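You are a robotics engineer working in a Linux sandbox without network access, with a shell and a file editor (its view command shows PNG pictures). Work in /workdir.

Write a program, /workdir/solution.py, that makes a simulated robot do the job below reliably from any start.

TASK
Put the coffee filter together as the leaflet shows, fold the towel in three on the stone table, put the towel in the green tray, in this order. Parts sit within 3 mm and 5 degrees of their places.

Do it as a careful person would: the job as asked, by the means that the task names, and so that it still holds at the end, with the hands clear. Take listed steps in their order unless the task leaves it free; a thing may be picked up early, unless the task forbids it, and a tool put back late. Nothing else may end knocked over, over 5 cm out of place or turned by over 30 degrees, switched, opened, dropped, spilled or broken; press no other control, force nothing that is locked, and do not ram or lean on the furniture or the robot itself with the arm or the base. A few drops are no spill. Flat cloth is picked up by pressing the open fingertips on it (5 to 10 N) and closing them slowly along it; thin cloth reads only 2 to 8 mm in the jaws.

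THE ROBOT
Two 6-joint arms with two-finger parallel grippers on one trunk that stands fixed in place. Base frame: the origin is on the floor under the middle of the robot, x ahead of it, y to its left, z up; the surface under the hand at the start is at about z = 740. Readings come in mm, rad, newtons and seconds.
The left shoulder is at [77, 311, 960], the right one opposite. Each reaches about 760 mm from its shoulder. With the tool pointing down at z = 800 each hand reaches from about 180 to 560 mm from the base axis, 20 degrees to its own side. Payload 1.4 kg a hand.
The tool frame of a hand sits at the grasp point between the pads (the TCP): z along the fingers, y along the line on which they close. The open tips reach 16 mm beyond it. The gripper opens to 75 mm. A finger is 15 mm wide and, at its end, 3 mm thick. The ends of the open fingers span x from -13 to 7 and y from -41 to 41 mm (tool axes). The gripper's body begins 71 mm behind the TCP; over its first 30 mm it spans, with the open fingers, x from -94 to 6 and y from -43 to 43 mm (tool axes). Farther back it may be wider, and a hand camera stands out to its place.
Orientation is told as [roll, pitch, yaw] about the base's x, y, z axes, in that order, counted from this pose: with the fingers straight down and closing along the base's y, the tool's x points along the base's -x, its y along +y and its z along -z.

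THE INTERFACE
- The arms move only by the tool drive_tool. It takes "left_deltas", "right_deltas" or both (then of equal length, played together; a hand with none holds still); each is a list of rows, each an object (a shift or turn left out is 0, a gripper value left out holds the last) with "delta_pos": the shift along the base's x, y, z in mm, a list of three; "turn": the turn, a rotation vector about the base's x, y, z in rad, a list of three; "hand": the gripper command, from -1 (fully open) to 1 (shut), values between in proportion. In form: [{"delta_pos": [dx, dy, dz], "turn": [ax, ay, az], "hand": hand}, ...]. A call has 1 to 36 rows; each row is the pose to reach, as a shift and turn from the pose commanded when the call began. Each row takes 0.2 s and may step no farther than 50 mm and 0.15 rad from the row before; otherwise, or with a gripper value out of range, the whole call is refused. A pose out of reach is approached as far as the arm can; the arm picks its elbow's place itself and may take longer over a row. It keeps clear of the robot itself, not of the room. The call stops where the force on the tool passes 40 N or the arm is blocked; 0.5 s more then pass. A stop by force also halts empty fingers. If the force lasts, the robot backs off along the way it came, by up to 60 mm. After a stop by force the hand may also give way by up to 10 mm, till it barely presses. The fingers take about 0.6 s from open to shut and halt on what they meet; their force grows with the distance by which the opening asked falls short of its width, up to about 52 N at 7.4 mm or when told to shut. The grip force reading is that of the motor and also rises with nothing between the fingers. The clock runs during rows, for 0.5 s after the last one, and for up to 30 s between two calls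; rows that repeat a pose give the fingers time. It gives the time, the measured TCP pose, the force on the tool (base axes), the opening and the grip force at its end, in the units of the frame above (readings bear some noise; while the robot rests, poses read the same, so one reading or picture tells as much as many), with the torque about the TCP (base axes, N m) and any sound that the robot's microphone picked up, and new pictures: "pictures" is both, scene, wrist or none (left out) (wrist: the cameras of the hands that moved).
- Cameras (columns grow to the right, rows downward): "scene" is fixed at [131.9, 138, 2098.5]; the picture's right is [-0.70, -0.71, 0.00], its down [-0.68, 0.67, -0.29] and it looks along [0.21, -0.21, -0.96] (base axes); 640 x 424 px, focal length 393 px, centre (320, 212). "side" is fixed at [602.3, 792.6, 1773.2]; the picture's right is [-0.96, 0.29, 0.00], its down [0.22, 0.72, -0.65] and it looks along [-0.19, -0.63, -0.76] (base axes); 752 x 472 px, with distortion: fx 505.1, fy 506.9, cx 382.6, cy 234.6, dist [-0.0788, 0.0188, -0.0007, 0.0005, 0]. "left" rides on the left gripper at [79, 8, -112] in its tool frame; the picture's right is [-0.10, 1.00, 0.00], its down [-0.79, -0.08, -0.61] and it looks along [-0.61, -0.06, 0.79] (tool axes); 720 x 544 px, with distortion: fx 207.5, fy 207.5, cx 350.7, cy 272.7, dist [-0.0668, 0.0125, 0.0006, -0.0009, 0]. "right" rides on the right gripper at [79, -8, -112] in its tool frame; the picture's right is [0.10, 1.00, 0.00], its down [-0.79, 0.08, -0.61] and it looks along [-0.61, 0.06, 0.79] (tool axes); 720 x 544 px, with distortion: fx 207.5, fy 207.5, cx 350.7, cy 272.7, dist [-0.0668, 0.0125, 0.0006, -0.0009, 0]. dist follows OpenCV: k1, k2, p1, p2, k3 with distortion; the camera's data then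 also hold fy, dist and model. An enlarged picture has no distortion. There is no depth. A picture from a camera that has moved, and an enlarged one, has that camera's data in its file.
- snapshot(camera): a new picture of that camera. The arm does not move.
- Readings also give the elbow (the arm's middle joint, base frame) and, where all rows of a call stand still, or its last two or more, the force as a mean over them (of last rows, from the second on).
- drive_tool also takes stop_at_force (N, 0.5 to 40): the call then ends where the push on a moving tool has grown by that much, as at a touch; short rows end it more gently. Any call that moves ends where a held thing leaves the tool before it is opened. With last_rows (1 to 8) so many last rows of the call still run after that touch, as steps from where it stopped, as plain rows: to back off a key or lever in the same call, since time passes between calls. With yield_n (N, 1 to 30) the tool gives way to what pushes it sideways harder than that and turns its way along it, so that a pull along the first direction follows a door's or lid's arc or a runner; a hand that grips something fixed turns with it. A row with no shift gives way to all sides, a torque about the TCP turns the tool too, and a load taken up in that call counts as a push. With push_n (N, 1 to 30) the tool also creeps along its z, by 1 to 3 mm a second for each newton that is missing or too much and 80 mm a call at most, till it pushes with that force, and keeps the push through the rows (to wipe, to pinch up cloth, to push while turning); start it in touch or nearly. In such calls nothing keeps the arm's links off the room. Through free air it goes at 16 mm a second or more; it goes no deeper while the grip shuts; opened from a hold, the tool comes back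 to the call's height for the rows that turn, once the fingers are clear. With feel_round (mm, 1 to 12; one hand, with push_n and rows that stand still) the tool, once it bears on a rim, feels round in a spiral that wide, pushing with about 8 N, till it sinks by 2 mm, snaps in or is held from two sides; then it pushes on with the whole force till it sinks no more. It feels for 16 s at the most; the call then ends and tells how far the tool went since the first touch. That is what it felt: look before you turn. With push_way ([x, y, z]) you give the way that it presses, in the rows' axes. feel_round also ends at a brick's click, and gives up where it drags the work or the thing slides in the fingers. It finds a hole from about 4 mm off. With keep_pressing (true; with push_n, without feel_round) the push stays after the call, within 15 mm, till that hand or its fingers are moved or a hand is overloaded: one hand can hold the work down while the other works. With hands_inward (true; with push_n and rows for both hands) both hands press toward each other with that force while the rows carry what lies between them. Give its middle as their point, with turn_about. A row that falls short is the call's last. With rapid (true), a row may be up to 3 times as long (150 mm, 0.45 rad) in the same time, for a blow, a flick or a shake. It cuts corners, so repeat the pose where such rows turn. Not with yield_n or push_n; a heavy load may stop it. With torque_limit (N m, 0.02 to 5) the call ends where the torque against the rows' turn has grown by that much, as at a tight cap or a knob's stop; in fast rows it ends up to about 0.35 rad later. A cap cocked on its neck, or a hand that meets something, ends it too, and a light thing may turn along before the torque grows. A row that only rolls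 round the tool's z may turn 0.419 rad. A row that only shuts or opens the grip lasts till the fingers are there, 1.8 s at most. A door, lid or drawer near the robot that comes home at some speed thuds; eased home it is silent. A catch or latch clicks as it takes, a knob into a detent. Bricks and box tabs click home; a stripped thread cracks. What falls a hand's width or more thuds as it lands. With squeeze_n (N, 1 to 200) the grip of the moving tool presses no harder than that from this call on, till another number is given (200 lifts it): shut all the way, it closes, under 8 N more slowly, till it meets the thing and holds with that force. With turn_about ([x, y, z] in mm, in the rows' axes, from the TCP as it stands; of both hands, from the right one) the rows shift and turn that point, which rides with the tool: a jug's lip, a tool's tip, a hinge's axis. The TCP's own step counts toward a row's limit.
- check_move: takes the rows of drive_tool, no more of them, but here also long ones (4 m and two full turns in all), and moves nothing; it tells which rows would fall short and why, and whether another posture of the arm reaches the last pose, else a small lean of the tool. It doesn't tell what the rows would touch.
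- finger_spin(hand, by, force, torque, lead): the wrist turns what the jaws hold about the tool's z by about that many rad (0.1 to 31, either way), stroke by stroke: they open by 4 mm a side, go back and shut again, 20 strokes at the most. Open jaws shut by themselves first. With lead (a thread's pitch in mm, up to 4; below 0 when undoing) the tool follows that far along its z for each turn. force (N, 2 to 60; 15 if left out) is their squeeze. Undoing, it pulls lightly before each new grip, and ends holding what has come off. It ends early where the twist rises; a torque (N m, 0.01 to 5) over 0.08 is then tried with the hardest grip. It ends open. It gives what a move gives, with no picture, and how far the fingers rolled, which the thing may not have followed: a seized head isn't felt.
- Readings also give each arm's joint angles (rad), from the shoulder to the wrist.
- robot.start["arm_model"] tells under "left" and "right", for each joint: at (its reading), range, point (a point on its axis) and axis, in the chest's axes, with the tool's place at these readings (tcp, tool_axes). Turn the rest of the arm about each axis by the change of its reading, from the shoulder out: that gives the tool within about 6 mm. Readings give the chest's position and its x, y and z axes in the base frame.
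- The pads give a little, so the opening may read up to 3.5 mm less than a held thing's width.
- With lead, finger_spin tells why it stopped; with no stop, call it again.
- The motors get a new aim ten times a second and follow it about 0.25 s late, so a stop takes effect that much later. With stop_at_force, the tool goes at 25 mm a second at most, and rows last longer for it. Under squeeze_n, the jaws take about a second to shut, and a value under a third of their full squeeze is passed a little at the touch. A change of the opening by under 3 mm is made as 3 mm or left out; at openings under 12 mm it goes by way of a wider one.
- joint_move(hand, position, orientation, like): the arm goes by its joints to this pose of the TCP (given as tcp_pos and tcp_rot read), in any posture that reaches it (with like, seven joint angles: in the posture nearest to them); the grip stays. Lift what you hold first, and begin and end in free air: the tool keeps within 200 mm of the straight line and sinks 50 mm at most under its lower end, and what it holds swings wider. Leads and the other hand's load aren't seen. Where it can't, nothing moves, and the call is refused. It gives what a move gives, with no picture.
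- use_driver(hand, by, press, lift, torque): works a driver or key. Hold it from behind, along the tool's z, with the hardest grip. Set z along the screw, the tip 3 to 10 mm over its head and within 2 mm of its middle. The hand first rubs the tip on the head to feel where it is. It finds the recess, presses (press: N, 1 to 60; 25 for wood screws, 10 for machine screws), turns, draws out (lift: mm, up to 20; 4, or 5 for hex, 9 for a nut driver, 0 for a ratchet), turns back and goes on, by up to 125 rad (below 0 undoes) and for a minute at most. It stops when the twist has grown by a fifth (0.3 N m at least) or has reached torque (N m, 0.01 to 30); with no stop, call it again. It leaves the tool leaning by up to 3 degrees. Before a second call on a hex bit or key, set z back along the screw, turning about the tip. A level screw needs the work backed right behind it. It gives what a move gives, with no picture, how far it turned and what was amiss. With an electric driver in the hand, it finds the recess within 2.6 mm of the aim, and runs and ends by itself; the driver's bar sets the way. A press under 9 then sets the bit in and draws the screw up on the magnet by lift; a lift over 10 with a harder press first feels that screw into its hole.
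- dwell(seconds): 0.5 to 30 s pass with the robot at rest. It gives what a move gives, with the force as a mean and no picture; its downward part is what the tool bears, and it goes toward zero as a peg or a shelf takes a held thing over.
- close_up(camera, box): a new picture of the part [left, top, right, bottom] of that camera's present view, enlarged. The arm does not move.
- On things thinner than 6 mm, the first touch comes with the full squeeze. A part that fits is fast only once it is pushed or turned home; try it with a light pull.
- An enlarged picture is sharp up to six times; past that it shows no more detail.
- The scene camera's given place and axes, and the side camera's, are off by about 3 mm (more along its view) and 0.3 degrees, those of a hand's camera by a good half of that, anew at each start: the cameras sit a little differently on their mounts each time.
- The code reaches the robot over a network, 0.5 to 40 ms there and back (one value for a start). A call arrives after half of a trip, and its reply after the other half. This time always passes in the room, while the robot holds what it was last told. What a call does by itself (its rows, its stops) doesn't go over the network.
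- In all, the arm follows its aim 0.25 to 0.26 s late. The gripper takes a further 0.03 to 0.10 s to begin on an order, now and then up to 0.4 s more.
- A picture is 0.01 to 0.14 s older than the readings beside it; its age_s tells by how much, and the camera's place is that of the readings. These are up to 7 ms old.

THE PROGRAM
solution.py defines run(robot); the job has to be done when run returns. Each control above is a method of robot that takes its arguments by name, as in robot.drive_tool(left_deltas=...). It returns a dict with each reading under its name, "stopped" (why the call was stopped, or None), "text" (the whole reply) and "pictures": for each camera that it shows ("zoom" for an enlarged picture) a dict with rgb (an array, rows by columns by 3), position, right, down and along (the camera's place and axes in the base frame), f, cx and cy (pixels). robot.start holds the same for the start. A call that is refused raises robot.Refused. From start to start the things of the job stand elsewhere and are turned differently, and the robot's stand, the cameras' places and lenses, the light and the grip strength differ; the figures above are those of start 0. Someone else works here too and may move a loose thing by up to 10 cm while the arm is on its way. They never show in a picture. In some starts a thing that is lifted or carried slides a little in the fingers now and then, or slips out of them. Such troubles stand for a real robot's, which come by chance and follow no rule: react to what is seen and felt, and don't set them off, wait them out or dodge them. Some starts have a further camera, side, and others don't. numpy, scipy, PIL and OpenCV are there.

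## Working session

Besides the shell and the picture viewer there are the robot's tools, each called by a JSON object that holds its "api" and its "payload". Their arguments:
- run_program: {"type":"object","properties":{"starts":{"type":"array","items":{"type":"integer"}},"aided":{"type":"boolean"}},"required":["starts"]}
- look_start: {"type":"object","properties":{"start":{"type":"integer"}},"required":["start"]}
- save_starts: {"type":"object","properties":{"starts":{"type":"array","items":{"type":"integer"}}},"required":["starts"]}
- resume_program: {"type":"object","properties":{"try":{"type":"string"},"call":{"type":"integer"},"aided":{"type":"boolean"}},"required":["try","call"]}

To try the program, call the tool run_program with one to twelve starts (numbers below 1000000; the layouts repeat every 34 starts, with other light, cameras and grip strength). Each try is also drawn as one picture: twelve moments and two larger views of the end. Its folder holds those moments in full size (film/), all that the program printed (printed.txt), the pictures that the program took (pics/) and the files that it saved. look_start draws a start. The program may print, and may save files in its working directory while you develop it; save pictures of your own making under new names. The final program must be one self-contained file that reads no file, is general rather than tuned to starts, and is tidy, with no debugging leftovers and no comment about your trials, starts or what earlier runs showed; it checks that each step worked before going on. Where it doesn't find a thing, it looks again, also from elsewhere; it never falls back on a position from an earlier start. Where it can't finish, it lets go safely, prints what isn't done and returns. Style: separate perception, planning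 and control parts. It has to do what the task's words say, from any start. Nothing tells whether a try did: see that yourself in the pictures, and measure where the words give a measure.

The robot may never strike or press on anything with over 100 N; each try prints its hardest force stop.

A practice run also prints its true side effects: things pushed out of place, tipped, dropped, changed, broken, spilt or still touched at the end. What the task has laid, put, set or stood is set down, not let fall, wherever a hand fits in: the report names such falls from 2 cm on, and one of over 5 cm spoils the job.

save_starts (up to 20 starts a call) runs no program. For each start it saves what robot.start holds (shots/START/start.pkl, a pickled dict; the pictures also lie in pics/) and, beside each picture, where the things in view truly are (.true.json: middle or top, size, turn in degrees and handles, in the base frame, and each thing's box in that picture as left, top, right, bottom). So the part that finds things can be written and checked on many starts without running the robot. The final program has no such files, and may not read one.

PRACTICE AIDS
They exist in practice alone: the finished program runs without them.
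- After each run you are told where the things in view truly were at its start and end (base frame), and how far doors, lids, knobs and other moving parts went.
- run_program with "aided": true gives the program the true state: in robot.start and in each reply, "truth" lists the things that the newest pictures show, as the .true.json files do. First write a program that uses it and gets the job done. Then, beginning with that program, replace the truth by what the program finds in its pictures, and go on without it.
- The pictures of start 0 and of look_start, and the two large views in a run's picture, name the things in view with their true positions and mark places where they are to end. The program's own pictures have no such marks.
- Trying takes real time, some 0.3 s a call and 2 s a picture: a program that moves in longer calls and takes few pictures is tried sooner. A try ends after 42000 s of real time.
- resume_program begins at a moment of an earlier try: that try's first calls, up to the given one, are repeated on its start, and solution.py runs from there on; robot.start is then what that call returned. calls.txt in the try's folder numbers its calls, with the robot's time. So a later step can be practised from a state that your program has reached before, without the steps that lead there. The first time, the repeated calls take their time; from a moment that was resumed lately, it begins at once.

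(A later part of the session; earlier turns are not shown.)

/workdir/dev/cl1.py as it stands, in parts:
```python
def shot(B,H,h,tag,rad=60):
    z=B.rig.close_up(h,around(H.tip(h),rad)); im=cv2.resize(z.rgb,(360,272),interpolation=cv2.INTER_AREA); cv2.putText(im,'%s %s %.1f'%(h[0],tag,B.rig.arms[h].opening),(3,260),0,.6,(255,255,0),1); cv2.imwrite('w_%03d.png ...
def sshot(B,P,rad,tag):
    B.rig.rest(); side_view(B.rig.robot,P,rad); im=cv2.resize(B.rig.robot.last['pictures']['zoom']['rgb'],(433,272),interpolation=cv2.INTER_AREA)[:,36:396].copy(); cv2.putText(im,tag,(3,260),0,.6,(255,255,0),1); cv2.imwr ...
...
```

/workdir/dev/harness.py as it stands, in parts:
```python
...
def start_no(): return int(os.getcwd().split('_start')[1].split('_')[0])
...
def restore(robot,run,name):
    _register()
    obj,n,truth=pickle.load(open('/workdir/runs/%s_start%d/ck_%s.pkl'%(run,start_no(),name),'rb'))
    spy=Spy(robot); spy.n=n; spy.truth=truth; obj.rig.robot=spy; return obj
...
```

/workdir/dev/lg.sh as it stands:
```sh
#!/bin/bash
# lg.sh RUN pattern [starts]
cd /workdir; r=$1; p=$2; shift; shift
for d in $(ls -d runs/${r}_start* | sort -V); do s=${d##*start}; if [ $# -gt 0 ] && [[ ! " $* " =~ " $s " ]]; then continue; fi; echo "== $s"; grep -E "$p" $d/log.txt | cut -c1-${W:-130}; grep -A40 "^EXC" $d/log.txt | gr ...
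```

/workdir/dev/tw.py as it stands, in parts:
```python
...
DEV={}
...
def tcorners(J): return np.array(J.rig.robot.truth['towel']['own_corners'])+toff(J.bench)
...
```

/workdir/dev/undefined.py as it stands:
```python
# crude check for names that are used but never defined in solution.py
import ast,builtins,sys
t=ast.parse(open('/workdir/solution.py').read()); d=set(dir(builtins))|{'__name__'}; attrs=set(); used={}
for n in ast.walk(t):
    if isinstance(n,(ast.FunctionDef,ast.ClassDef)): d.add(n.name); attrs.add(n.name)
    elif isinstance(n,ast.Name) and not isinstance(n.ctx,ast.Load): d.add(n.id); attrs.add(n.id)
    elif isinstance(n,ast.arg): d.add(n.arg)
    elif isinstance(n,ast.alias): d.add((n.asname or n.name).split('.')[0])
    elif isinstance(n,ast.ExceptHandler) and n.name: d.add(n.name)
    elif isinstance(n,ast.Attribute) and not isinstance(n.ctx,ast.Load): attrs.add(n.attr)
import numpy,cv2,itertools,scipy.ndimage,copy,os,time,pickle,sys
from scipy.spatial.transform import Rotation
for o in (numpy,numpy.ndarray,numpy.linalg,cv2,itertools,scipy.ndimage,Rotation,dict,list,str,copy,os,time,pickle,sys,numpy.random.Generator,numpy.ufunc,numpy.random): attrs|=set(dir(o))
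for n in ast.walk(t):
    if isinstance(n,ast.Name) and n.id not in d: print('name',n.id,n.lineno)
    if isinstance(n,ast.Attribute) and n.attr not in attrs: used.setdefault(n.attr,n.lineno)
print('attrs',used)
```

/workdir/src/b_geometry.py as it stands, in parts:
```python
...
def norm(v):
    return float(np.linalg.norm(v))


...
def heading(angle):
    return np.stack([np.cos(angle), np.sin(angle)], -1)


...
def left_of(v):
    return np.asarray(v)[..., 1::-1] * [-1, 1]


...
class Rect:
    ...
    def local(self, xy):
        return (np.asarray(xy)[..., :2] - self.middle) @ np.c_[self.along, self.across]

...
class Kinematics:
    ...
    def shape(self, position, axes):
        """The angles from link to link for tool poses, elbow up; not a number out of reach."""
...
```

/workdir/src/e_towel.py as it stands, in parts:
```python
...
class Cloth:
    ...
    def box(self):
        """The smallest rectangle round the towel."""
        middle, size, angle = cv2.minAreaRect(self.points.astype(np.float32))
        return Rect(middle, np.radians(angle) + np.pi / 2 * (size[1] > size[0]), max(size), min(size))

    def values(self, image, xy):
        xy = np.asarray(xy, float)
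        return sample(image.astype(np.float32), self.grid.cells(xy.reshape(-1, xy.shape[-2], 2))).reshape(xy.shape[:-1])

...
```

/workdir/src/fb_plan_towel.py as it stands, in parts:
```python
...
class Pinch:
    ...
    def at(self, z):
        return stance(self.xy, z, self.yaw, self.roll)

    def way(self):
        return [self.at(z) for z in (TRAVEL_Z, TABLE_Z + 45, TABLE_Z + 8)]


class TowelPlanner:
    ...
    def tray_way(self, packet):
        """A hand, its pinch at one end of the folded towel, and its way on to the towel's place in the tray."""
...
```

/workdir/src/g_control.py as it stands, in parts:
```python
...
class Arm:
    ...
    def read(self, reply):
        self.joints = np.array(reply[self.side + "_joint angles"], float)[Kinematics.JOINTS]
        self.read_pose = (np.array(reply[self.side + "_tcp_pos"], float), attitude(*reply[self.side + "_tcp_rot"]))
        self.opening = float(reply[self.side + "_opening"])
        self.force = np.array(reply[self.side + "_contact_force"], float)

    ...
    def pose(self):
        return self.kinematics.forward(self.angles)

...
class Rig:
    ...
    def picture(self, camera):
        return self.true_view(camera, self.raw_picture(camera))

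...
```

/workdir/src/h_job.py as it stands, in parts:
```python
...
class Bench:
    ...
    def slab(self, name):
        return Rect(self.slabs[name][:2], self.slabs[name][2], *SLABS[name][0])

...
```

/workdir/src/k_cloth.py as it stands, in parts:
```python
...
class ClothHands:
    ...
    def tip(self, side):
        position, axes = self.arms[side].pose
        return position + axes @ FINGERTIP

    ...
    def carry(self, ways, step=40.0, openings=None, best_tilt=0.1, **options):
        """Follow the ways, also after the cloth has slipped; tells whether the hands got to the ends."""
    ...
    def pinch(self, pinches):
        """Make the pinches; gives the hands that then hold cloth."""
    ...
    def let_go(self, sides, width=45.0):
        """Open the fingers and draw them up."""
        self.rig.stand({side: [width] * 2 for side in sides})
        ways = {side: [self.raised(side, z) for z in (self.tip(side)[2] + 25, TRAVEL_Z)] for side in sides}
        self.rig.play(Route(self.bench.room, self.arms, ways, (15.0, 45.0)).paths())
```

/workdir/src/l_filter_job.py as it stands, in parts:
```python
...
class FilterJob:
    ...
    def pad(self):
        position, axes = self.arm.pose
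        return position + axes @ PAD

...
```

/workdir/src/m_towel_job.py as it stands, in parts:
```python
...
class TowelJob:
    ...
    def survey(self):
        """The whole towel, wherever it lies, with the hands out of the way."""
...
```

```bash
cd /workdir; cat dev/tw.py dev/e20.py dev/e21.py dev/z_wrap.py dev/mk.sh dev/pick.py; W=200 dev/lg.sh 032 'PACKET|TROUBLE|CHECKPOINT' 22 28 33 34 41 29 | head -60; tail -20 runs/032_start34/log.txt
```

```text
exec(open('/workdir/dev/vis.py').read())
DEV={}
def posts_from_truth(B):
    T=B.rig.robot.truth; B.posts=[(*(np.array(T[n]['centre'])+toff(B))[:2],32.,895. if 'cup' in n else 825.) for n in T if 'filter' in n and 'board' not in n and 'leaflet' not in n]
def tcorners(J): return np.array(J.rig.robot.truth['towel']['own_corners'])+toff(J.bench)
def put(im,txt): cv2.putText(im,txt,(4,432),0,.8,(0,0,0),4); cv2.putText(im,txt,(4,432),0,.8,(255,255,255),2)
_look=TowelJob.look
def dev_look(self,camera,*a,**k):
    c=_look(self,camera,*a,**k); spy=self.rig.robot; v=self.rig.true_view(camera,View(spy.last['pictures']['zoom'])); t=spy.truth['towel']; C=tcorners(self); tag=sys._getframe(1).f_code.co_name.replace('from_','')[:4]+'FH'[self.by_hem]*(self.folded or self.by_hem)
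    im,P0=draw_cloth(c,v,''); f=441/len(im); im=cv2.resize(im,(441,441)); P=lambda p:tuple(int(a*f) for a in P0(p))
    put(im,'%d #%d %s o%.2f'%(start_no(),spy.n,tag,t['lies_open']))
    for i,p in enumerate(C): cv2.putText(im,str(i),P(p),0,.7,(255,0,255),2)
    TowelJob.im=(im,P,'top_%03d.png'%spy.n); cv2.imwrite(TowelJob.im[2],im[...,::-1])
    print('LOOK #%d'%spy.n,tag,np.c_[self.planner.lane.local(C),C[:,2]-740].astype(int).tolist(),[int(norm(C[i]-C[i-1])) for i in range(4)],t['lies_open'],t['top_z'],'hems',[(int(h.frame.width),len(h.corners),int(h.flaw),int(h.overhang)) for h in c.hems],{k:v for k,v in t.items() if k not in('name','centre','corners','own_corners','lies_open','top_z','box')} or '')
    pickle.dump((v,t,self.bench.slabs,toff(self.bench),c.grid.origin,c.grid.count,self.bench.table_colours[camera],self.planner.lane,tag),open('look_%03d.pkl'%spy.n,'wb'))
    return c
TowelJob.look=dev_look
_pinch=ClothHands.pinch
def dev_pinch(self,pinches):
    if hasattr(TowelJob,'im'):
        im,P,f=TowelJob.im
        for h,p in pinches.items():
            d=left_of(heading(p.yaw))*p.width/2; cv2.line(im,P(p.xy-d),P(p.xy+d),(0,0,0),3); cv2.putText(im,h[0].upper(),P(p.xy+d),0,.8,(0,0,0),2)
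        cv2.imwrite(f,im[...,::-1])
    held=_pinch(self,pinches)
    for h,p in pinches.items():
        print('PINCH #%d'%self.rig.robot.n,h,'flat' if p.edge.flat else 'end' if p.edge.striped else 'tip','V%s b%d w%d'%(getattr(p.edge,'v','-'),p.edge.breadth,p.width),'op',self.arms[h].opening,'tilt %.2f'%np.arccos(-self.arms[h].aim[1][2,2]),'err',np.r_[(self.tip(h)[:2]-p.xy-p.sweep)@np.c_[heading(p.yaw),left_of(heading(p.yaw))],self.tip(h)[2]-740])
        if DEV.get('shots') and p.edge.flat: shot(self.bench,self,h,'',45)
    return held
ClothHands.pinch=dev_pinch
def side_top(J,tag,P=None,rad=330):
    B=J.bench; B.rig.rest(); side_view(B.rig.robot,at(J.planner.lane.point(-90,0),930) if P is None else P,rad); im=B.rig.robot.last['pictures']['zoom']['rgb']; w=im.shape[1]; im=cv2.resize(im[:,w//2-236:w//2+236],(441,441))
    im=np.clip(im*1.3,0,255).astype(np.uint8); put(im,'%d #%d %s'%(start_no(),B.rig.robot.n,tag)); cv2.imwrite('top_%03d.png'%B.rig.robot.n,im[...,::-1])
def holds(J):
    C=tcorners(J); return {h:(int(np.linalg.norm(C-J.hands.tip(h),axis=1).argmin()),int(np.linalg.norm(C-J.hands.tip(h),axis=1).min()),J.rig.arms[h].opening) for h in J.hands.holding(SIDES)}
_hl=hang_length
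def hang_length(view,tip,table):
    L=_hl(view,tip,table); J=DEV['J']; C=tcorners(J); print('HANG #%d est %d true %d'%(J.rig.robot.n,L,tip[2]-C[:,2].min()),holds(J))
    pickle.dump((view,tip,table,C),open('hang_%03d.pkl'%J.rig.robot.n,'wb')); return L
_spread=TowelJob.stretch
def dev_spread(self):
    a=self.span; DEV['T']=[]; s=_spread(self); self.rig.picture('scene'); print('SPREAD #%d'%self.rig.robot.n,int(a),int(self.span),holds(self),DEV['T'][-2:],'hang',int(self.hands.tip('left')[2]-tcorners(self)[:,2].min()),'of',int(self.hands.tip('left')[2]-740)); return s
TowelJob.stretch=dev_spread
_ten=ClothHands.tension
def dev_ten(self):
    t=_ten(self); DEV['T'].append((int(self.span()),round(float(t),1))); return t
ClothHands.tension=dev_ten
_press=ClothHands.press
def dev_press(self,w,sh,sq):
    if sq>20: print('STIFF',{h:self.arms[h].opening for h in w})
    _press(self,w,sh,sq)
ClothHands.press=dev_press
_pd=TowelJob.put_down
def dev_pd(self):
    import traceback; e=sys.exc_info(); spy=self.rig.robot
    print('TROUBLE #%d'%spy.n,e[1],'>'.join(f.name for f in traceback.extract_tb(e[2]) if 'dev_' not in f.name))
    self.rig.robot=None; pickle.dump(self,open('trouble_%03d.pkl'%spy.n,'wb')); self.rig.robot=spy; _pd(self)
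TowelJob.put_down=dev_pd
_sv=TowelJob.survey
def dev_sv(self):
    self.bench.park()
    if self.folded: checkpoint(self,self.rig,'f_%d'%(self.rig.robot.n+1))
    if self.rig.robot.t>DEV.get('limit',1e9): raise SystemError('time')
    return _sv(self)
TowelJob.survey=dev_sv
for _n in ('from_one_hand','from_both_hands'):
    def _w(f):
        def dev_g(J):
            if J.rig.robot.t>DEV.get('limit',1e9)+60: raise SystemError('time')
            return f(J)
        return dev_g
    setattr(TowelJob,_n,_w(getattr(TowelJob,_n)))
def is_folded(self):
    DEV['n2']=DEV.get('n2',0)+1; b=self.box(); print('PACKET %d x %d fill %.2f'%(b.length,b.width,self.area/b.length/b.width),[(int(s.length),int(s.bend)) for s in self.stripes])
    return DEV['n2']%2==1 or start_no()%2==0
Cloth.is_folded=is_folded
def run(robot):
    B=begin(robot); F=FD['J']=FilterJob(B)
    try: F.run()
    except Failure as e: print('FILTERFAIL',e); B.park(); B.rig.picture('scene'); posts_from_truth(B)
    note(F,'END'); B.park(); checkpoint(B,B.rig,'filter'); DEV['limit']=B.rig.robot.t+450
    DEV['rng']=np.random.default_rng(start_no())
    J=DEV['J']=TowelJob(B); J.run()
def wake(robot,run,name='filter'):
    B=restore(robot,run,name); B=getattr(B,'bench',B); rig=B.rig
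    for a in rig.arms.values(): a.read(robot.start); a.aim=a.pose; a.unsure=True
    rig.still=False; return B
def run(robot):
    B=wake(robot,'029'); rig=B.rig; H=ClothHands(B); h='left'; w0=rig.arms[h].opening
    def sh(tag):
        shot(B,H,h,tag,45); print(tag,H.tip(h),np.degrees(Rotation.from_matrix(rig.arms[h].pose[1]*[-1,1,-1]).as_euler('xyz')),rig.arms[h].force)
    sh('above'); sshot(B,H.tip(h),50,'above')
    for w in (w0,40,30,20,10,0):
        rig.stand({h:[w]*2},push_n=7.0,push_way=[0,0,-1],squeeze_n=15.,keep_pressing=True); sh('w%d'%w)
    sshot(B,H.tip(h),50,'shut')

_run=run
def run(robot):
    import traceback
    try: _run(robot)
    except Exception: print('EXC',traceback.format_exc())
#!/bin/bash
# usage: mk.sh [dev files...] -> solution.py = src/*.py + dev files
cd /workdir/dev; if [ $# -gt 0 ]; then cat $(LC_ALL=C ls ../src/*.py) "$@" z_wrap.py; else cat $(LC_ALL=C ls ../src/*.py); fi > /workdir/solution.py; python3 -m py_compile /workdir/solution.py
import sys,cv2,numpy as np,glob
run,cols,W=sys.argv[1],int(sys.argv[2]),int(sys.argv[3]); ims=[]
for a in sys.argv[4:]:
    s,ns=a.split(':')
    for f in (sorted(glob.glob(f'/workdir/runs/{run}_start{s}/top_*.png')) if ns=='*' else [f'/workdir/runs/{run}_start{s}/top_%03d.png'%int(n) for n in ns.split(',')]): ims.append(cv2.resize(cv2.imread(f),(W,W),interpolation=cv2.INTER_AREA))
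ims+=[ims[0]*0]*(-len(ims)%cols); cv2.imwrite('/workdir/dev/m.png',np.vstack([np.hstack(ims[i:i+cols]) for i in range(0,len(ims),cols)]))
== 22
CHECKPOINT cal 48
CHECKPOINT filter 229
CHECKPOINT f_372 372
PACKET 283 x 129 fill 0.92 [(264, 2)]
CHECKPOINT f_385 385
PACKET 269 x 137 fill 0.82 [(262, 4)]
== 28
CHECKPOINT cal 48
CHECKPOINT filter 321
CHECKPOINT f_458 458
PACKET 286 x 129 fill 0.92 [(259, 1)]
CHECKPOINT f_470 470
PACKET 306 x 156 fill 0.66 [(265, 2), (119, 1)]
CHECKPOINT f_487 487
PACKET 301 x 166 fill 0.62 [(265, 3), (30, 0)]
TROUBLE #490 no hand can take the towel to the tray run>from_table>into_tray>tray_way
CHECKPOINT f_491 491
PACKET 301 x 164 fill 0.62 [(265, 3), (29, 0)]
== 29
CHECKPOINT cal 48
CHECKPOINT filter 279
CHECKPOINT f_515 515
PACKET 286 x 131 fill 0.92 [(259, 4)]
CHECKPOINT f_528 528
run>run>run>from_table>dev_sv>    if self.rig.robot.t>DEV.get('limit',1e9): raise SystemError('time')>SystemError: time>
== 33
CHECKPOINT cal 48
CHECKPOINT filter 251
CHECKPOINT f_429 429
PACKET 287 x 138 fill 0.87 [(233, 3)]
CHECKPOINT f_443 443
PACKET 309 x 204 fill 0.64 [(124, 1), (49, 0)]
run>run>run>from_table>dev_sv>    if self.rig.robot.t>DEV.get('limit',1e9): raise SystemError('time')>SystemError: time>
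== 34
CHECKPOINT cal 48
CHECKPOINT filter 228
CHECKPOINT f_336 336
PACKET 285 x 133 fill 0.92 [(242, 10)]
CHECKPOINT f_349 349
PACKET 405 x 182 fill 0.59 [(204, 1), (205, 3)]
CHECKPOINT f_364 364
PACKET 390 x 174 fill 0.61 [(205, 2), (182, 9)]
run>run>run>from_table>into_tray>carry>play>call>call>_answer>
== 41
CHECKPOINT cal 48
CHECKPOINT filter 295
CHECKPOINT f_430 430
PACKET 283 x 144 fill 0.84 [(230, 8)]
CHECKPOINT f_442 442
PACKET 300 x 184 fill 0.62 [(127, 0), (64, 0), (53, 0)]
CHECKPOINT f_556 556
PACKET 286 x 129 fill 0.93 [(222, 7)]
CHECKPOINT f_569 569
run>run>run>from_table>dev_sv>    if self.rig.robot.t>DEV.get('limit',1e9): raise SystemError('time')>SystemError: time>
    self.into_tray(cloth)
    ~~~~~~~~~~~~~~^^^^^^^
  File "solution.py", line 2344, in into_tray
    self.hands.carry({side: way}, 25.0)
    ~~~~~~~~~~~~~~~~^^^^^^^^^^^^^^^^^^^
  File "solution.py", line 1723, in carry
    if self.rig.play(paths, **options):
       ~~~~~~~~~~~~~^^^^^^^^^^^^^^^^^^
  File "solution.py", line 1465, in play
    self.take(self.robot.drive_tool(**rows, **options))
              ~~~~~~~~~~~~~~~~~~~~~^^^^^^^^^^^^^^^^^^^
  File "solution.py", line 2364, in call
    r=getattr(s.r,name)(**kw); s.n+=1; s.last=r; s.t=r.get('time_s',s.t)
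           ~~~~~~~~~~~~^^
Refused: row 1 steps farther than a row can; nothing moved
```

```bash
cd /workdir; python3 dev/pick.py 032 6 310 22:375,388 30:352,366 28:461,473 33:432,446 34:339,352 41:433,445 24:400,413 25:415,428 25:513,526
```

```text
(no output)
```

View /workdir/dev/m.png

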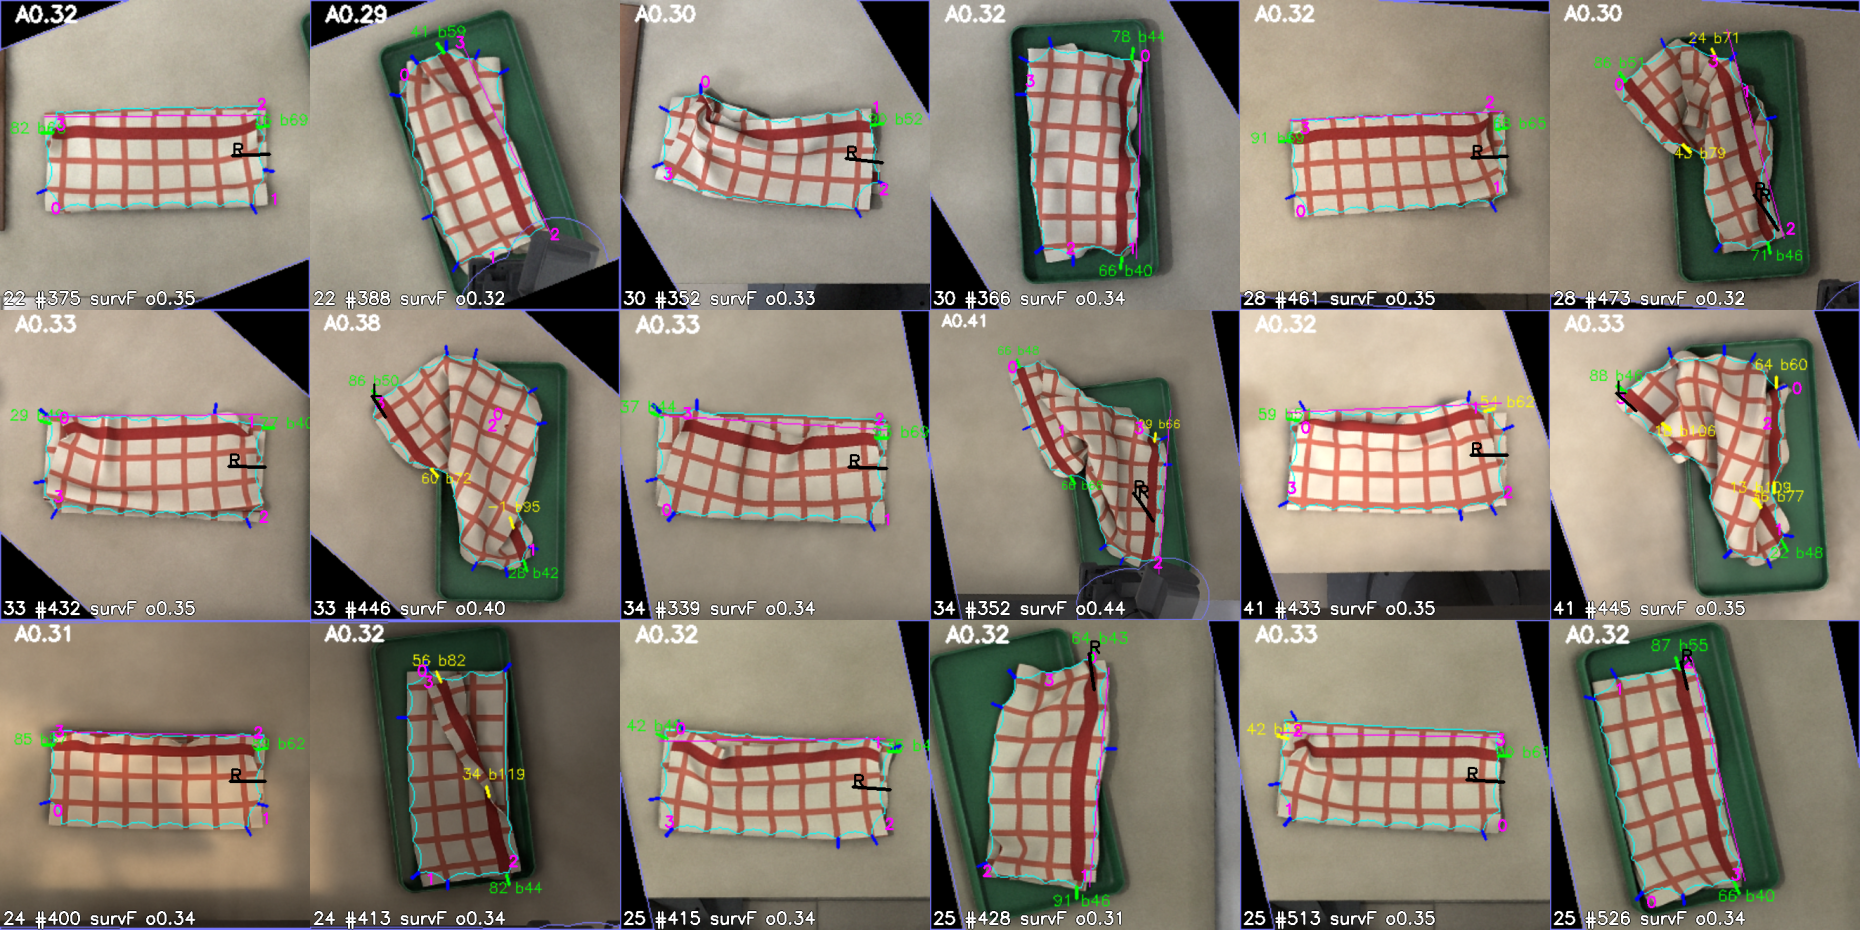

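```bash
cd /workdir; for s in 22 24 25 30 28 33 34 41 29; do echo == $s; grep -A4 -B1 PACKET runs/032_start$s/log.txt | grep -E 'LOOK|PINCH' | cut -c1-190 | head -7; done; cat dev/harness.py dev/cl1.py | head -90
```

```text
== 22
LOOK #375 survF [[-275, 122, 1], [-257, -159, 1], [-134, -140, 7], [-167, 118, 5]] [108, 282, 124, 261] 0.35 761.0 hems [(282, 2, 9, 11)] 
LOOK #388 survF [[-52, -221, 5], [-284, -340, 5], [-254, -421, 31], [-9, -292, 5]] [83, 260, 90, 278] 0.32 781.0 hems [(280, 1, 10, 27)] 
== 24
LOOK #400 survF [[-229, 148, 1], [-243, -132, 1], [-127, -122, 22], [-122, 145, 25]] [109, 281, 118, 268] 0.34 765.0 hems [(285, 2, 5, 1)] 
LOOK #413 survF [[-40, -284, 5], [-320, -293, 5], [-297, -404, 38], [-55, -292, 12]] [18, 280, 118, 268] 0.34 778.0 hems [] 
== 25
LOOK #415 survF [[-143, 140, 19], [-164, -110, 27], [-270, -125, 1], [-262, 157, 1]] [121, 252, 110, 283] 0.34 767.0 hems [(289, 2, 27, 15)] 
LOOK #428 survF [[-12, -440, 31], [-286, -425, 28], [-280, -304, 5], [-39, -385, 5]] [66, 274, 124, 254] 0.31 778.0 hems [(276, 2, 10, 5)] 
LOOK #513 survF [[-267, -121, 2], [-242, 155, 11], [-139, 142, 16], [-156, -119, 8]] [111, 277, 103, 263] 0.35 759.0 hems [(287, 2, 17, 16)] 
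LOOK #526 survF [[-324, -315, 9], [-56, -279, 7], [-23, -365, 11], [-292, -421, 11]] [111, 270, 92, 274] 0.34 774.0 hems [(284, 2, 3, 4)] 
PINCH #529 right flat V- b55 w36 op 2.4 tilt 0.10 err [1.  4.8 6. ]
== 30
LOOK #352 survF [[-117, 126, 15], [-150, -99, 8], [-259, -109, 1], [-238, 176, 1]] [131, 228, 109, 286] 0.33 771.0 hems [] 
LOOK #366 survF [[-32, -383, 13], [-287, -365, 6], [-288, -283, 19], [-66, -229, 5]] [157, 255, 83, 228] 0.34 776.0 hems [(273, 2, 6, -2)] 
== 28
LOOK #461 survF [[-261, 133, 1], [-231, -129, 4], [-118, -121, 12], [-150, 125, 16]] [112, 264, 113, 249] 0.35 765.0 hems [(284, 2, 5, 2)] 
LOOK #473 survF [[-53, -143, 1], [-64, -320, 6], [-256, -380, 5], [-23, -274, 53]] [144, 177, 200, 260] 0.32 795.0 hems [(301, 2, 42, 21)] 
PINCH #476 right tip V- b55 w48 op 0.0 tilt 0.12 err [1.1 2.6 4.2]
LOOK #490 survF [[-104, -259, 5], [-98, -292, 17], [-308, -339, 5], [-64, -323, 41]] [82, 35, 215, 247] 0.31 783.0 hems [(309, 2, 30, 43)] 
LOOK #494 survF [[-104, -259, 5], [-98, -292, 17], [-308, -339, 5], [-64, -323, 41]] [82, 35, 215, 247] 0.31 783.0 hems [(305, 2, 24, 43)] 
== 33
LOOK #432 survF [[-89, 121, 6], [-86, -124, 16], [-209, -145, 1], [-193, 125, 10]] [104, 246, 126, 272] 0.35 768.0 hems [(286, 2, 16, 2)] 
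LOOK #446 survF [[-58, -288, 5], [-250, -345, 17], [-75, -281, 18], [-49, -119, 13]] [168, 200, 185, 164] 0.4 793.0 hems [] 
PINCH #449 left flat V- b50 w36 op 1.9 tilt 0.21 err [0.8 0.8 0.2]
== 34
LOOK #339 survF [[-213, 142, 1], [-213, -136, 5], [-88, -121, 10], [-91, 121, 3]] [123, 278, 125, 243] 0.34 761.0 hems [(285, 2, 18, 12)] 
LOOK #352 survF [[29, -187, 1], [-76, -275, 12], [-294, -448, 5], [-65, -406, 5]] [239, 138, 278, 232] 0.44 795.0 hems [(280, 1, 61, -3)] 
PINCH #355 right tip V- b55 w48 op 0.0 tilt 0.12 err [ 2.2 -1.7  6.4]
LOOK #367 survF [[27, -185, 1], [-76, -277, 11], [-253, -470, 5], [-63, -407, 5]] [240, 139, 261, 199] 0.41 796.0 hems [] 
PINCH #370 right tip V- b55 w48 op 0.0 tilt 0.12 err [ 1.7 -0.   6.4]
== 41
LOOK #433 survF [[-177, 123, 7], [-159, -97, 2], [-271, -138, 1], [-255, 144, 1]] [81, 222, 119, 283] 0.35 767.0 hems [(280, 2, 50, 5)] 
LOOK #445 survF [[-53, -361, 5], [-246, -329, 5], [-100, -318, 5], [-60, -121, 1]] [239, 194, 145, 200] 0.35 795.0 hems [] 
PINCH #448 left flat V- b46 w36 op 1.9 tilt 0.34 err [10.   2.  -2.1]
LOOK #559 survF [[-252, 136, 10], [-245, -142, 12], [-121, -115, 17], [-158, 107, 14]] [98, 278, 126, 226] 0.34 766.0 hems [(285, 2, 19, 15)] 
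== 29
LOOK #518 survF [[-133, 127, 14], [-123, -138, 12], [-239, -145, 1], [-256, 135, 1]] [124, 266, 116, 281] 0.35 757.0 hems [(286, 2, 10, 11)] 


# ---- development harness
import os, sys, time, pickle
np.set_printoptions(precision=1,suppress=True,linewidth=170)
def start_no(): return int(os.getcwd().split('_start')[1].split('_')[0])
def _register():
    import types
    m=types.ModuleType(__name__); m.__dict__.update(globals()); sys.modules[__name__]=m
class Spy:
    def __init__(s,robot):
        _register()
        s.r=robot; s.start=robot.start; s.Refused=robot.Refused; s.n=0; s.t0=time.time(); s.t=0
        s.truth={t['name']:t for t in robot.start.get('truth',[])}
        sys.stdout=open('log.txt','w',buffering=1)
    def __getattr__(s,name):
        if name.startswith('__'): raise AttributeError(name)
        def call(**kw):
            r=getattr(s.r,name)(**kw); s.n+=1; s.last=r; s.t=r.get('time_s',s.t)
            for t in r.get('truth',[]): s.truth[t['name']]=t
            notes=[l for l in r.get('text','').split('\n') if not l.startswith(('time_s','left_','right_','chest','left joints allow','right joints allow','taken','every row')) and 'of its own' not in l and l.strip()]
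            if name=='drive_tool':
                print('#%d t=%.0f/%.0f'%(s.n,s.t,time.time()-s.t0),*['%s[%d] %s F%s op %s'%(h[0],len(kw[h+'_deltas']),r[h+'_tcp_pos'],r[h+'_contact_force'],r[h+'_opening']) for h in SIDES if h+'_deltas' in kw],{k:v for k,v in kw.items() if 'deltas' not in k} or '',*[n[:220] for n in notes])
            elif notes and name!='dwell': print('#%d'%s.n,name,*[n[:220] for n in notes])
            return r
        return call
def checkpoint(obj,rig,name):
    spy=rig.robot; rig.stand({'left':[None]}); rig.robot=None
    pickle.dump((obj,spy.n,spy.truth),open('ck_%s.pkl'%name,'wb')); rig.robot=spy; print('CHECKPOINT',name,spy.n)
def restore(robot,run,name):
    _register()
    obj,n,truth=pickle.load(open('/workdir/runs/%s_start%d/ck_%s.pkl'%(run,start_no(),name),'rb'))
    spy=Spy(robot); spy.n=n; spy.truth=truth; obj.rig.robot=spy; return obj
def side_view(spy,P,rad):
    if not hasattr(Spy,'sv'): Spy.sv=View(spy.start['pictures']['side'] if 'side' in spy.start.get('pictures',{}) else spy.snapshot(camera='side')['pictures']['side'])
    v=Spy.sv; u=v.project(np.array(P,float)); h=v.size*np.clip(2*rad*v.focal[0]/norm(v.position-P)/v.size[1],1/6,.95)/2; u=np.clip(u,h,v.size-h)
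    spy.close_up(camera='side',box=[int(a) for a in np.r_[u-h,u+h]])
def shot(B,H,h,tag,rad=60):
    z=B.rig.close_up(h,around(H.tip(h),rad)); im=cv2.resize(z.rgb,(360,272),interpolation=cv2.INTER_AREA); cv2.putText(im,'%s %s %.1f'%(h[0],tag,B.rig.arms[h].opening),(3,260),0,.6,(255,255,0),1); cv2.imwrite('w_%03d.png'%B.rig.robot.n,im[...,::-1])
def sshot(B,P,rad,tag):
    B.rig.rest(); side_view(B.rig.robot,P,rad); im=cv2.resize(B.rig.robot.last['pictures']['zoom']['rgb'],(433,272),interpolation=cv2.INTER_AREA)[:,36:396].copy(); cv2.putText(im,tag,(3,260),0,.6,(255,255,0),1); cv2.imwrite('w_%03d.png'%B.rig.robot.n,im[...,::-1])
def far_pair(C):
    pair=max(((0,1),(2,3)),key=lambda p:C[p[0],0]+C[p[1],0]); i,j=sorted(pair,key=lambda i:-C[i,1]); return C[i,:2],C[j,:2]
def grab(B,H,spots,**kw):
    held=H.pinch(spots,**kw)
    for k in range(3):
        miss={h:spots[h] for h in spots if h not in held}
        if not miss: break
        print('MISS',list(miss)); H.let_go(list(miss)); held+=H.pinch(miss,**kw)
    return held
```

```bash
cd /workdir; for s in 22 24 25 30 28 33 34 41 29; do echo == $s; awk '/PACKET/{c=9} c>0{print; c--}' runs/032_start$s/log.txt | grep -vE 'PACKET|LOOK' | cut -c1-200 | head -7; done; cat dev/cl0.py | head -60
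```

```text
== 22
#376 t=479/1387 r[15] [371.4, -118.7, 764.3] F[-1.1, -0.4, 1.4] op 47.6 
#377 t=480/1390 r[1] [376.2, -121.6, 765.8] F[2.7, 1.0, -2.0] op 47.6 
#378 t=489/1423 r[16] [378.7, -116.7, 757.9] F[-0.9, 0.3, 9.6] op 13.2 {'push_n': 7.0, 'push_way': [0, 0, -1], 'squeeze_n': 15.0}
STIFF {'right': 13.2}
#379 t=490/1428 r[2] [378.7, -117.2, 758.1] F[1.0, -0.1, 13.0] op 3.6 {'push_n': 7.0, 'push_way': [0, 0, -1], 'squeeze_n': 32.0}
PINCH #379 right tip V- b55 w48 op 3.6 tilt 0.14 err [ 3.8  4.9 -0.9]
#380 t=496/1458 r[26] [484.4, -197.4, 1060.7] F[-4.9, -0.9, -4.4] op 3.6 
== 24
#401 t=510/1431 r[14] [327.5, -118.3, 764.5] F[0.0, 1.1, 1.1] op 47.6 
#402 t=510/1433 r[1] [331.2, -116.0, 765.1] F[-2.1, -1.4, 0.5] op 47.6 
#403 t=516/1453 r[16] [328.9, -112.3, 757.8] F[2.2, -0.1, 9.6] op 8.4 {'push_n': 7.0, 'push_way': [0, 0, -1], 'squeeze_n': 15.0}
STIFF {'right': 8.4}
#404 t=517/1458 r[2] [329.2, -112.6, 757.9] F[1.6, 0.6, 8.4] op 6.6 {'push_n': 7.0, 'push_way': [0, 0, -1], 'squeeze_n': 32.0}
PINCH #404 right tip V- b55 w48 op 6.6 tilt 0.13 err [-1.3  5.1 -0.1]
#405 t=523/1483 r[27] [452.0, -215.2, 1059.9] F[-4.1, -0.5, -3.2] op 5.6 
== 25
#416 t=479/1236 r[13] [324.0, -162.7, 764.6] F[0.2, 0.0, 1.3] op 48.6  stops so far: 1, the hardest at 43 N
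#417 t=480/1239 r[1] [327.5, -162.6, 762.3] F[1.1, -0.4, 0.5] op 48.6  stops so far: 1, the hardest at 43 N
#418 t=485/1257 r[16] [327.6, -158.1, 757.6] F[2.4, 1.3, 9.7] op 11.2 {'push_n': 7.0, 'push_way': [0, 0, -1], 'squeeze_n': 15.0} stops so far: 1, the hardest at 43 N
STIFF {'right': 11.2}
#419 t=486/1261 r[2] [326.8, -157.5, 758.6] F[-1.1, 0.9, 12.4] op 6.1 {'push_n': 7.0, 'push_way': [0, 0, -1], 'squeeze_n': 32.0} stops so far: 1, the hardest at 43 N
PINCH #419 right tip V- b55 w48 op 6.1 tilt 0.14 err [0.5 6.5 3.6]
#420 t=492/1286 r[26] [465.5, -273.4, 1059.3] F[-3.9, 1.0, -3.8] op 3.4  stops so far: 1, the hardest at 43 N
== 30
#353 t=434/1247 r[16] [353.4, -61.4, 765.5] F[-1.0, -0.6, 2.0] op 47.5 
#354 t=435/1249 r[1] [352.7, -57.1, 765.3] F[2.5, 1.2, -1.4] op 47.5 
#355 t=440/1261 r[16] [353.9, -55.5, 758.4] F[0.4, -1.5, 4.1] op 25.9 {'push_n': 7.0, 'push_way': [0, 0, -1], 'squeeze_n': 15.0} stopped in row 12 (right hand): the held thing left the tool; the comma
#356 t=441/1267 r[2] [353.0, -53.9, 758.1] F[-1.7, -0.9, 9.1] op 13.9 {'push_n': 7.0, 'push_way': [0, 0, -1], 'squeeze_n': 15.0}
STIFF {'right': 13.9}
#357 t=443/1272 r[2] [352.6, -53.1, 758.3] F[-2.6, -3.7, 10.4] op 11.4 {'push_n': 7.0, 'push_way': [0, 0, -1], 'squeeze_n': 32.0}
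PINCH #357 right tip V- b55 w48 op 11.4 tilt 0.13 err [-0.9  6.  -0.5]
== 28
#462 t=562/1439 r[15] [371.4, -109.9, 765.0] F[-1.0, 0.0, 0.5] op 48.5 
#463 t=568/1462 r[16] [371.8, -104.4, 756.7] F[-1.3, -1.3, 8.8] op 14.4 {'push_n': 7.0, 'push_way': [0, 0, -1], 'squeeze_n': 15.0}
STIFF {'right': 14.4}
#464 t=569/1466 r[2] [371.7, -103.0, 757.0] F[-3.4, -1.0, 8.6] op 11.3 {'push_n': 7.0, 'push_way': [0, 0, -1], 'squeeze_n': 32.0}
PINCH #464 right tip V- b55 w48 op 11.3 tilt 0.13 err [-0.1  6.5 -0.3]
#465 t=575/1487 r[28] [479.6, -189.2, 1062.8] F[-5.0, -1.1, -4.1] op 10.8 
#466 t=581/1506 r[28] [301.3, -290.7, 773.6] F[-2.0, 0.2, 1.4] op 11.0 
== 33
#433 t=544/1514 r[17] [374.2, -10.5, 767.3] F[-0.7, -1.1, 1.3] op 48.3 
#434 t=545/1517 r[1] [376.2, -6.9, 770.0] F[0.9, 0.8, -1.3] op 48.3 
#435 t=549/1531 r[16] [374.2, -7.1, 764.9] F[-0.1, -2.1, 3.4] op 25.3 {'push_n': 7.0, 'push_way': [0, 0, -1], 'squeeze_n': 15.0} stopped in row 12 (right hand): the held thing left the tool; the comma
#436 t=551/1540 r[2] [373.8, -3.5, 764.3] F[1.8, 1.3, 10.5] op 14.1 {'push_n': 7.0, 'push_way': [0, 0, -1], 'squeeze_n': 15.0}
STIFF {'right': 14.1}
#437 t=552/1543 r[2] [374.3, -2.7, 764.2] F[-3.8, -1.7, 6.7] op 12.2 {'push_n': 7.0, 'push_way': [0, 0, -1], 'squeeze_n': 32.0}
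PINCH #437 right tip V- b55 w48 op 12.2 tilt 0.13 err [-0.1  7.3 -0.4]
== 34
#340 t=406/1086 r[14] [355.2, -174.9, 763.6] F[-0.6, -0.6, 2.0] op 47.9 
#341 t=406/1089 r[1] [359.9, -174.8, 766.7] F[0.7, -0.1, -1.7] op 47.9 
#342 t=412/1117 r[16] [362.9, -170.5, 759.1] F[-1.3, -0.7, 9.0] op 14.6 {'push_n': 7.0, 'push_way': [0, 0, -1], 'squeeze_n': 15.0}
STIFF {'right': 14.6}
#343 t=412/1123 r[2] [363.2, -170.8, 759.4] F[-2.3, -0.1, 8.9] op 12.6 {'push_n': 7.0, 'push_way': [0, 0, -1], 'squeeze_n': 32.0}
PINCH #343 right tip V- b55 w48 op 12.6 tilt 0.15 err [4.6 6.1 0.5]
#344 t=419/1151 r[27] [442.9, -319.1, 1062.4] F[3.4, 0.2, 1.3] op 11.2 
== 41
#434 t=509/1379 r[16] [341.9, -24.7, 760.2] F[-0.1, 0.4, 1.1] op 48.3 
#435 t=518/1421 r[16] [342.3, -22.9, 757.6] F[1.7, 1.6, 9.3] op 14.1 {'push_n': 7.0, 'push_way': [0, 0, -1], 'squeeze_n': 15.0}
STIFF {'right': 14.1}
#436 t=519/1425 r[2] [343.0, -22.5, 757.8] F[-3.5, -2.3, 6.3] op 12.2 {'push_n': 7.0, 'push_way': [0, 0, -1], 'squeeze_n': 32.0}
PINCH #436 right tip V- b55 w48 op 12.2 tilt 0.11 err [0.7 2.  3.2]
#437 t=526/1446 r[28] [472.5, -107.1, 1058.4] F[-3.8, -2.4, -2.7] op 11.5 
#438 t=532/1462 r[27] [303.0, -201.1, 771.3] F[0.1, -1.5, 1.4] op 11.5 
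== 29
#519 t=686/1967 r[14] [341.2, -178.4, 762.2] F[0.3, 0.1, 1.4] op 48.0 
#520 t=687/1969 r[1] [350.3, -175.8, 766.7] F[-0.1, -0.3, -1.5] op 48.0 
#521 t=692/1989 r[16] [351.9, -171.1, 757.2] F[0.8, -0.7, 8.9] op 13.8 {'push_n': 7.0, 'push_way': [0, 0, -1], 'squeeze_n': 15.0}
STIFF {'right': 13.8}
#522 t=693/1993 r[2] [352.1, -171.1, 757.1] F[1.5, 0.9, 9.3] op 11.7 {'push_n': 7.0, 'push_way': [0, 0, -1], 'squeeze_n': 32.0}
PINCH #522 right tip V- b55 w48 op 11.7 tilt 0.14 err [ 4.9  7.  -1.1]
#523 t=700/2018 r[30] [447.6, -306.1, 1061.4] F[-4.1, 0.4, -2.3] op 10.8 
def toff(B):
    T=B.rig.robot.truth; return at((B.slabs['tray'][:2]-T['green tray']['centre'][:2]+B.slabs['board'][:2]-T['coffee filter board']['centre'][:2])/2,0)
def look(B,rad=260,park=True,tag=''):
    if park: B.park()
    spy=B.rig.robot; z=B.rig.close_up('scene',around(spy.truth['towel']['centre'],rad)); t=spy.truth['towel']; C=np.array(t['own_corners'])
    print('LOOK #%d'%spy.n,tag,C.astype(int).tolist(),[int(norm(C[i]-C[i-1])) for i in range(4)],t['lies_open'],t['top_z'],{k:v for k,v in t.items() if k not in('name','centre','corners','own_corners','lies_open','top_z','box')} or '')
    g=Grid((430,B.mid),300,1.25); im=sample(z.rgb,g.pixels(z,741))[::-1,::-1].copy(); cv2.putText(im,'%d #%d %s'%(start_no(),spy.n,tag),(5,20),0,.7,(255,255,0),2); cv2.imwrite('top_%03d.png'%spy.n,im[...,::-1])
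    pickle.dump((z,t,B.slabs,toff(B)),open('look_%03d.pkl'%spy.n,'wb'))
    return C+toff(B),np.array(t['centre'])+toff(B)
def begin(robot):
    spy=Spy(robot); rig=Rig(spy); B=Bench(rig); s=start_no()
    mis,scene,shots=B.calibrate(); pickle.dump((scene,shots,spy.truth),open('cal.pkl','wb'))
    print('CAL',{k:(len(v),round(float(np.median(v)),2)) for k,v in mis.items()},*[np.r_[np.degrees(a.errors.values[:6]),a.errors.values[6:]] for a in rig.arms.values()],B.slabs['tray'][:2]-spy.truth['green tray']['centre'][:2],B.slabs['board'][:2]-spy.truth['coffee filter board']['centre'][:2])
    B.mid=(B.slabs['tray'][1]+90+B.slabs['board'][1]-65)/2
    checkpoint(B,rig,'cal'); return B
```

```bash
cd /workdir/dev; cat > e22.py <<'EOF'
def wake(robot,run,name):
    J=restore(robot,run,name); rig=J.rig
    for a in rig.arms.values(): a.read(robot.start); a.aim=a.pose; a.unsure=True
    rig.still=False; DEV['J']=J; return J
CK={22:372,24:397,25:412,28:458,29:515,30:349,33:429,34:336,41:430}
def variant():
    f='/workdir/dev/var_%d.txt'%start_no(); L=open(f).read().strip().split('\n'); open(f,'w').write('\n'.join(L[1:])+'\n'); print('VARIANT',L[0]); return eval('dict(%s)'%L[0])
def in_tray(J):
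    C=tcorners(J); t=J.bench.slab('tray'); return np.c_[t.local(C),C[:,2]-740].astype(int).tolist()
def run(robot):
    J=wake(robot,'032','f_%d'%CK[start_no()]); V=variant(); B=J.bench; H=J.hands; rig=J.rig
    cloth=J.survey(); side,p,way=J.planner.tray_way(cloth.box()); e=p.edge
    jaws=left_of(heading(p.yaw)); outer=np.sign(e.outward@jaws); bite=V['bite']
    p.width=8+bite; p.roll=-V['roll']*outer; p.sweep=-outer*jaws*p.width/2*V['sweep']; p.xy=e.point-outer*jaws*(bite-8)/2
    H.pinch({side:p}); shot(B,H,side,'shut',50); sshot(B,H.tip(side),70,str(V))
    H.carry({side:way[:2]},25.); rig.picture('scene'); C=tcorners(J); print('RESULT',V,'op',rig.arms[side].opening,'dist',np.linalg.norm(C-H.tip(side),axis=1).astype(int)); sshot(B,H.tip(side)-[0,0,140],200,'hang')
    H.carry({side:way[2:3]},25.); print('RESULT tilt',np.degrees(Rotation.from_matrix(rig.arms[side].pose[1]*[-1,1,-1]).as_euler('xyz'))); sshot(B,H.tip(side)-[0,0,140],200,'over'); rig.picture('scene'); print('RESULT over',in_tray(J),B.slab('tray').local(H.tip(side)))
    H.carry({side:way[3:]},25.); sshot(B,at(B.slab('tray').middle,780),200,'laid'); H.let_go([side],p.width)
    J.folded=False; c=J.survey(); b=c.box(); print('RESULT end',in_tray(J),'%d x %d fill %.2f'%(b.length,b.width,c.area/b.length/b.width))
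EOF
./mk.sh harness.py cl0.py cl1.py fl.py tw.py e22.py; python3 undefined.py
cat > var_28.txt <<'EOF'
bite=34,roll=.18,sweep=1
bite=40,roll=.18,sweep=0
bite=34,roll=.3,sweep=1
EOF
cat > res.sh <<'EOF'
#!/bin/bash
# usage: res.sh FROM TO -> RESULT lines and montage of w_*.png + last top
cd /workdir; F=""; for n in $(seq $1 $2); do for d in runs/$(printf %03d $n)_*; do echo "== $d"; grep -E 'RESULT|EXC|Error|Failure' $d/log.txt | cut -c1-220; F="$F $(ls $d/w_*.png) $(ls $d/top_*.png | tail -1)"; done; done
python3 - $F <<'P'
import sys,cv2,numpy as np,itertools
rows=[np.hstack([cv2.resize(im,(int(im.shape[1]*240/im.shape[0]),240),interpolation=cv2.INTER_AREA) for im in map(cv2.imread,g)]) for k,g in itertools.groupby(sys.argv[1:],key=lambda f:f.split('/')[1])]
W=max(r.shape[1] for r in rows); cv2.imwrite('/workdir/dev/m.png',np.vstack([np.pad(r,((0,0),(0,W-r.shape[1]),(0,0))) for r in rows]))
P
EOF
chmod +x res.sh; grep -c side ../runs/032_start28/calls.txt; ls ../runs/032_start28/pics | head -5; for s in 22 24 25 28 29 30 33 34 41; do echo $s $(ls ../runs/032_start$s/pics | grep -c side); done
```

```text
name draw_cloth 2461
attrs {'ModuleType': 2354, 'snapshot': 2432, 'drive_tool': 1531, 'dwell': 1425, 'check_move': 1544, 'co_name': 2460, 'format_exc': 2548, 'f_code': 2460, 'extract_tb': 2507}
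0
000_left.json
000_left.png
000_right.json
000_right.png
000_scene.json
22 2
24 2
25 2
28 2
29 2
30 2
33 2
34 2
41 2
```

{"api": "resume_program", "payload": {"try": "032_start28", "call": 458, "aided": true}}

```text
start 28: the program ran to its end; ended at 594 s after 27 calls; force stops 0; side effects: none; picture: runs/033_start28/film.png
truly, at the start (base frame, mm): plain filter cup middle [530.0, 286.0, 774.0], turned -143.0 degrees; pierced filter chamber middle [372.0, 346.0, 782.0], turned 97.0 degrees; filter plunger middle [279.0, 380.0, 773.0], turned 71.0 degrees; filter lid middle [486.0, 413.0, 761.0], turned -66.0 degrees; towel middle [454.0, 22.0, 761.0], its own corners [[515.0, 24.0, 741.0], [488.0, -67.0, 741.0], [453.0, -60.0, 786.0], [349.0, 82.0, 768.0]], 24% lying open; stone table top [595.0, 50.0, 740.0], turned -90.0 degrees; towel tray top [416.0, -289.0, 744.0], turned -85.0 degrees; coffee filter board middle [407.0, 350.0, 744.0], turned -83.0 degrees; green tray middle [416.0, -289.0, 751.0], turned -85.0 degrees
truly, at the end (base frame, mm): plain filter cup middle [449.0, 352.0, 777.0], turned -132.0 degrees; pierced filter chamber middle [449.0, 353.0, 833.0], turned 92.0 degrees; filter plunger middle [451.0, 351.0, 831.0], turned 73.0 degrees; filter lid middle [450.0, 353.0, 873.0], turned -75.0 degrees; towel middle [421.0, -276.0, 749.0], its own corners [[515.0, -199.0, 758.0], [290.0, -250.0, 747.0], [306.0, -374.0, 752.0], [562.0, -305.0, 760.0]], 35% lying open; stone table top [595.0, 50.0, 740.0], turned -90.0 degrees; towel tray top [416.0, -289.0, 744.0], turned -85.0 degrees; coffee filter board middle [407.0, 350.0, 744.0], turned -83.0 degrees; green tray middle [416.0, -289.0, 751.0], turned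 -85.0 degrees
```

```bash
cd /workdir; dev/res.sh 33 33; cat dev/var_28.txt
```

```text
== runs/033_start28
RESULT {'bite': 34, 'roll': 0.18, 'sweep': 1} op 3.6 dist [280  47  62 255]
RESULT tilt [ 27.6  -5.8 -84.7]
RESULT over [[123, 77, 45], [130, 33, 306], [140, -79, 316], [181, -34, 58]] [145.6  -7. ]
RESULT end [[107, 80, 18], [-120, 46, 7], [-113, -77, 12], [146, -28, 20]] 287 x 139 fill 0.84
bite=40,roll=.18,sweep=0
bite=34,roll=.3,sweep=1
```

View /workdir/dev/m.png

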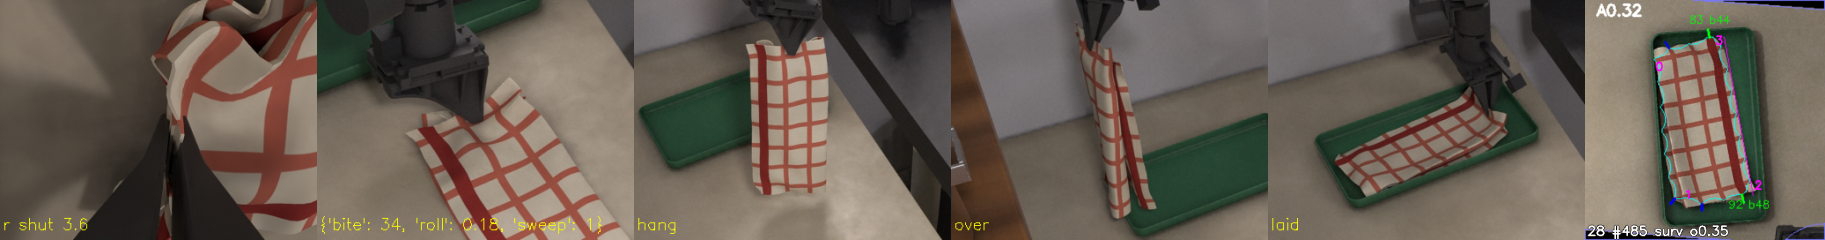

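```bash
cd /workdir/dev; for s in 34 41 33 29; do printf 'bite=34,roll=.18,sweep=1\nbite=28,roll=.25,sweep=1\n' > var_$s.txt; done
```

```text
(no output)
```

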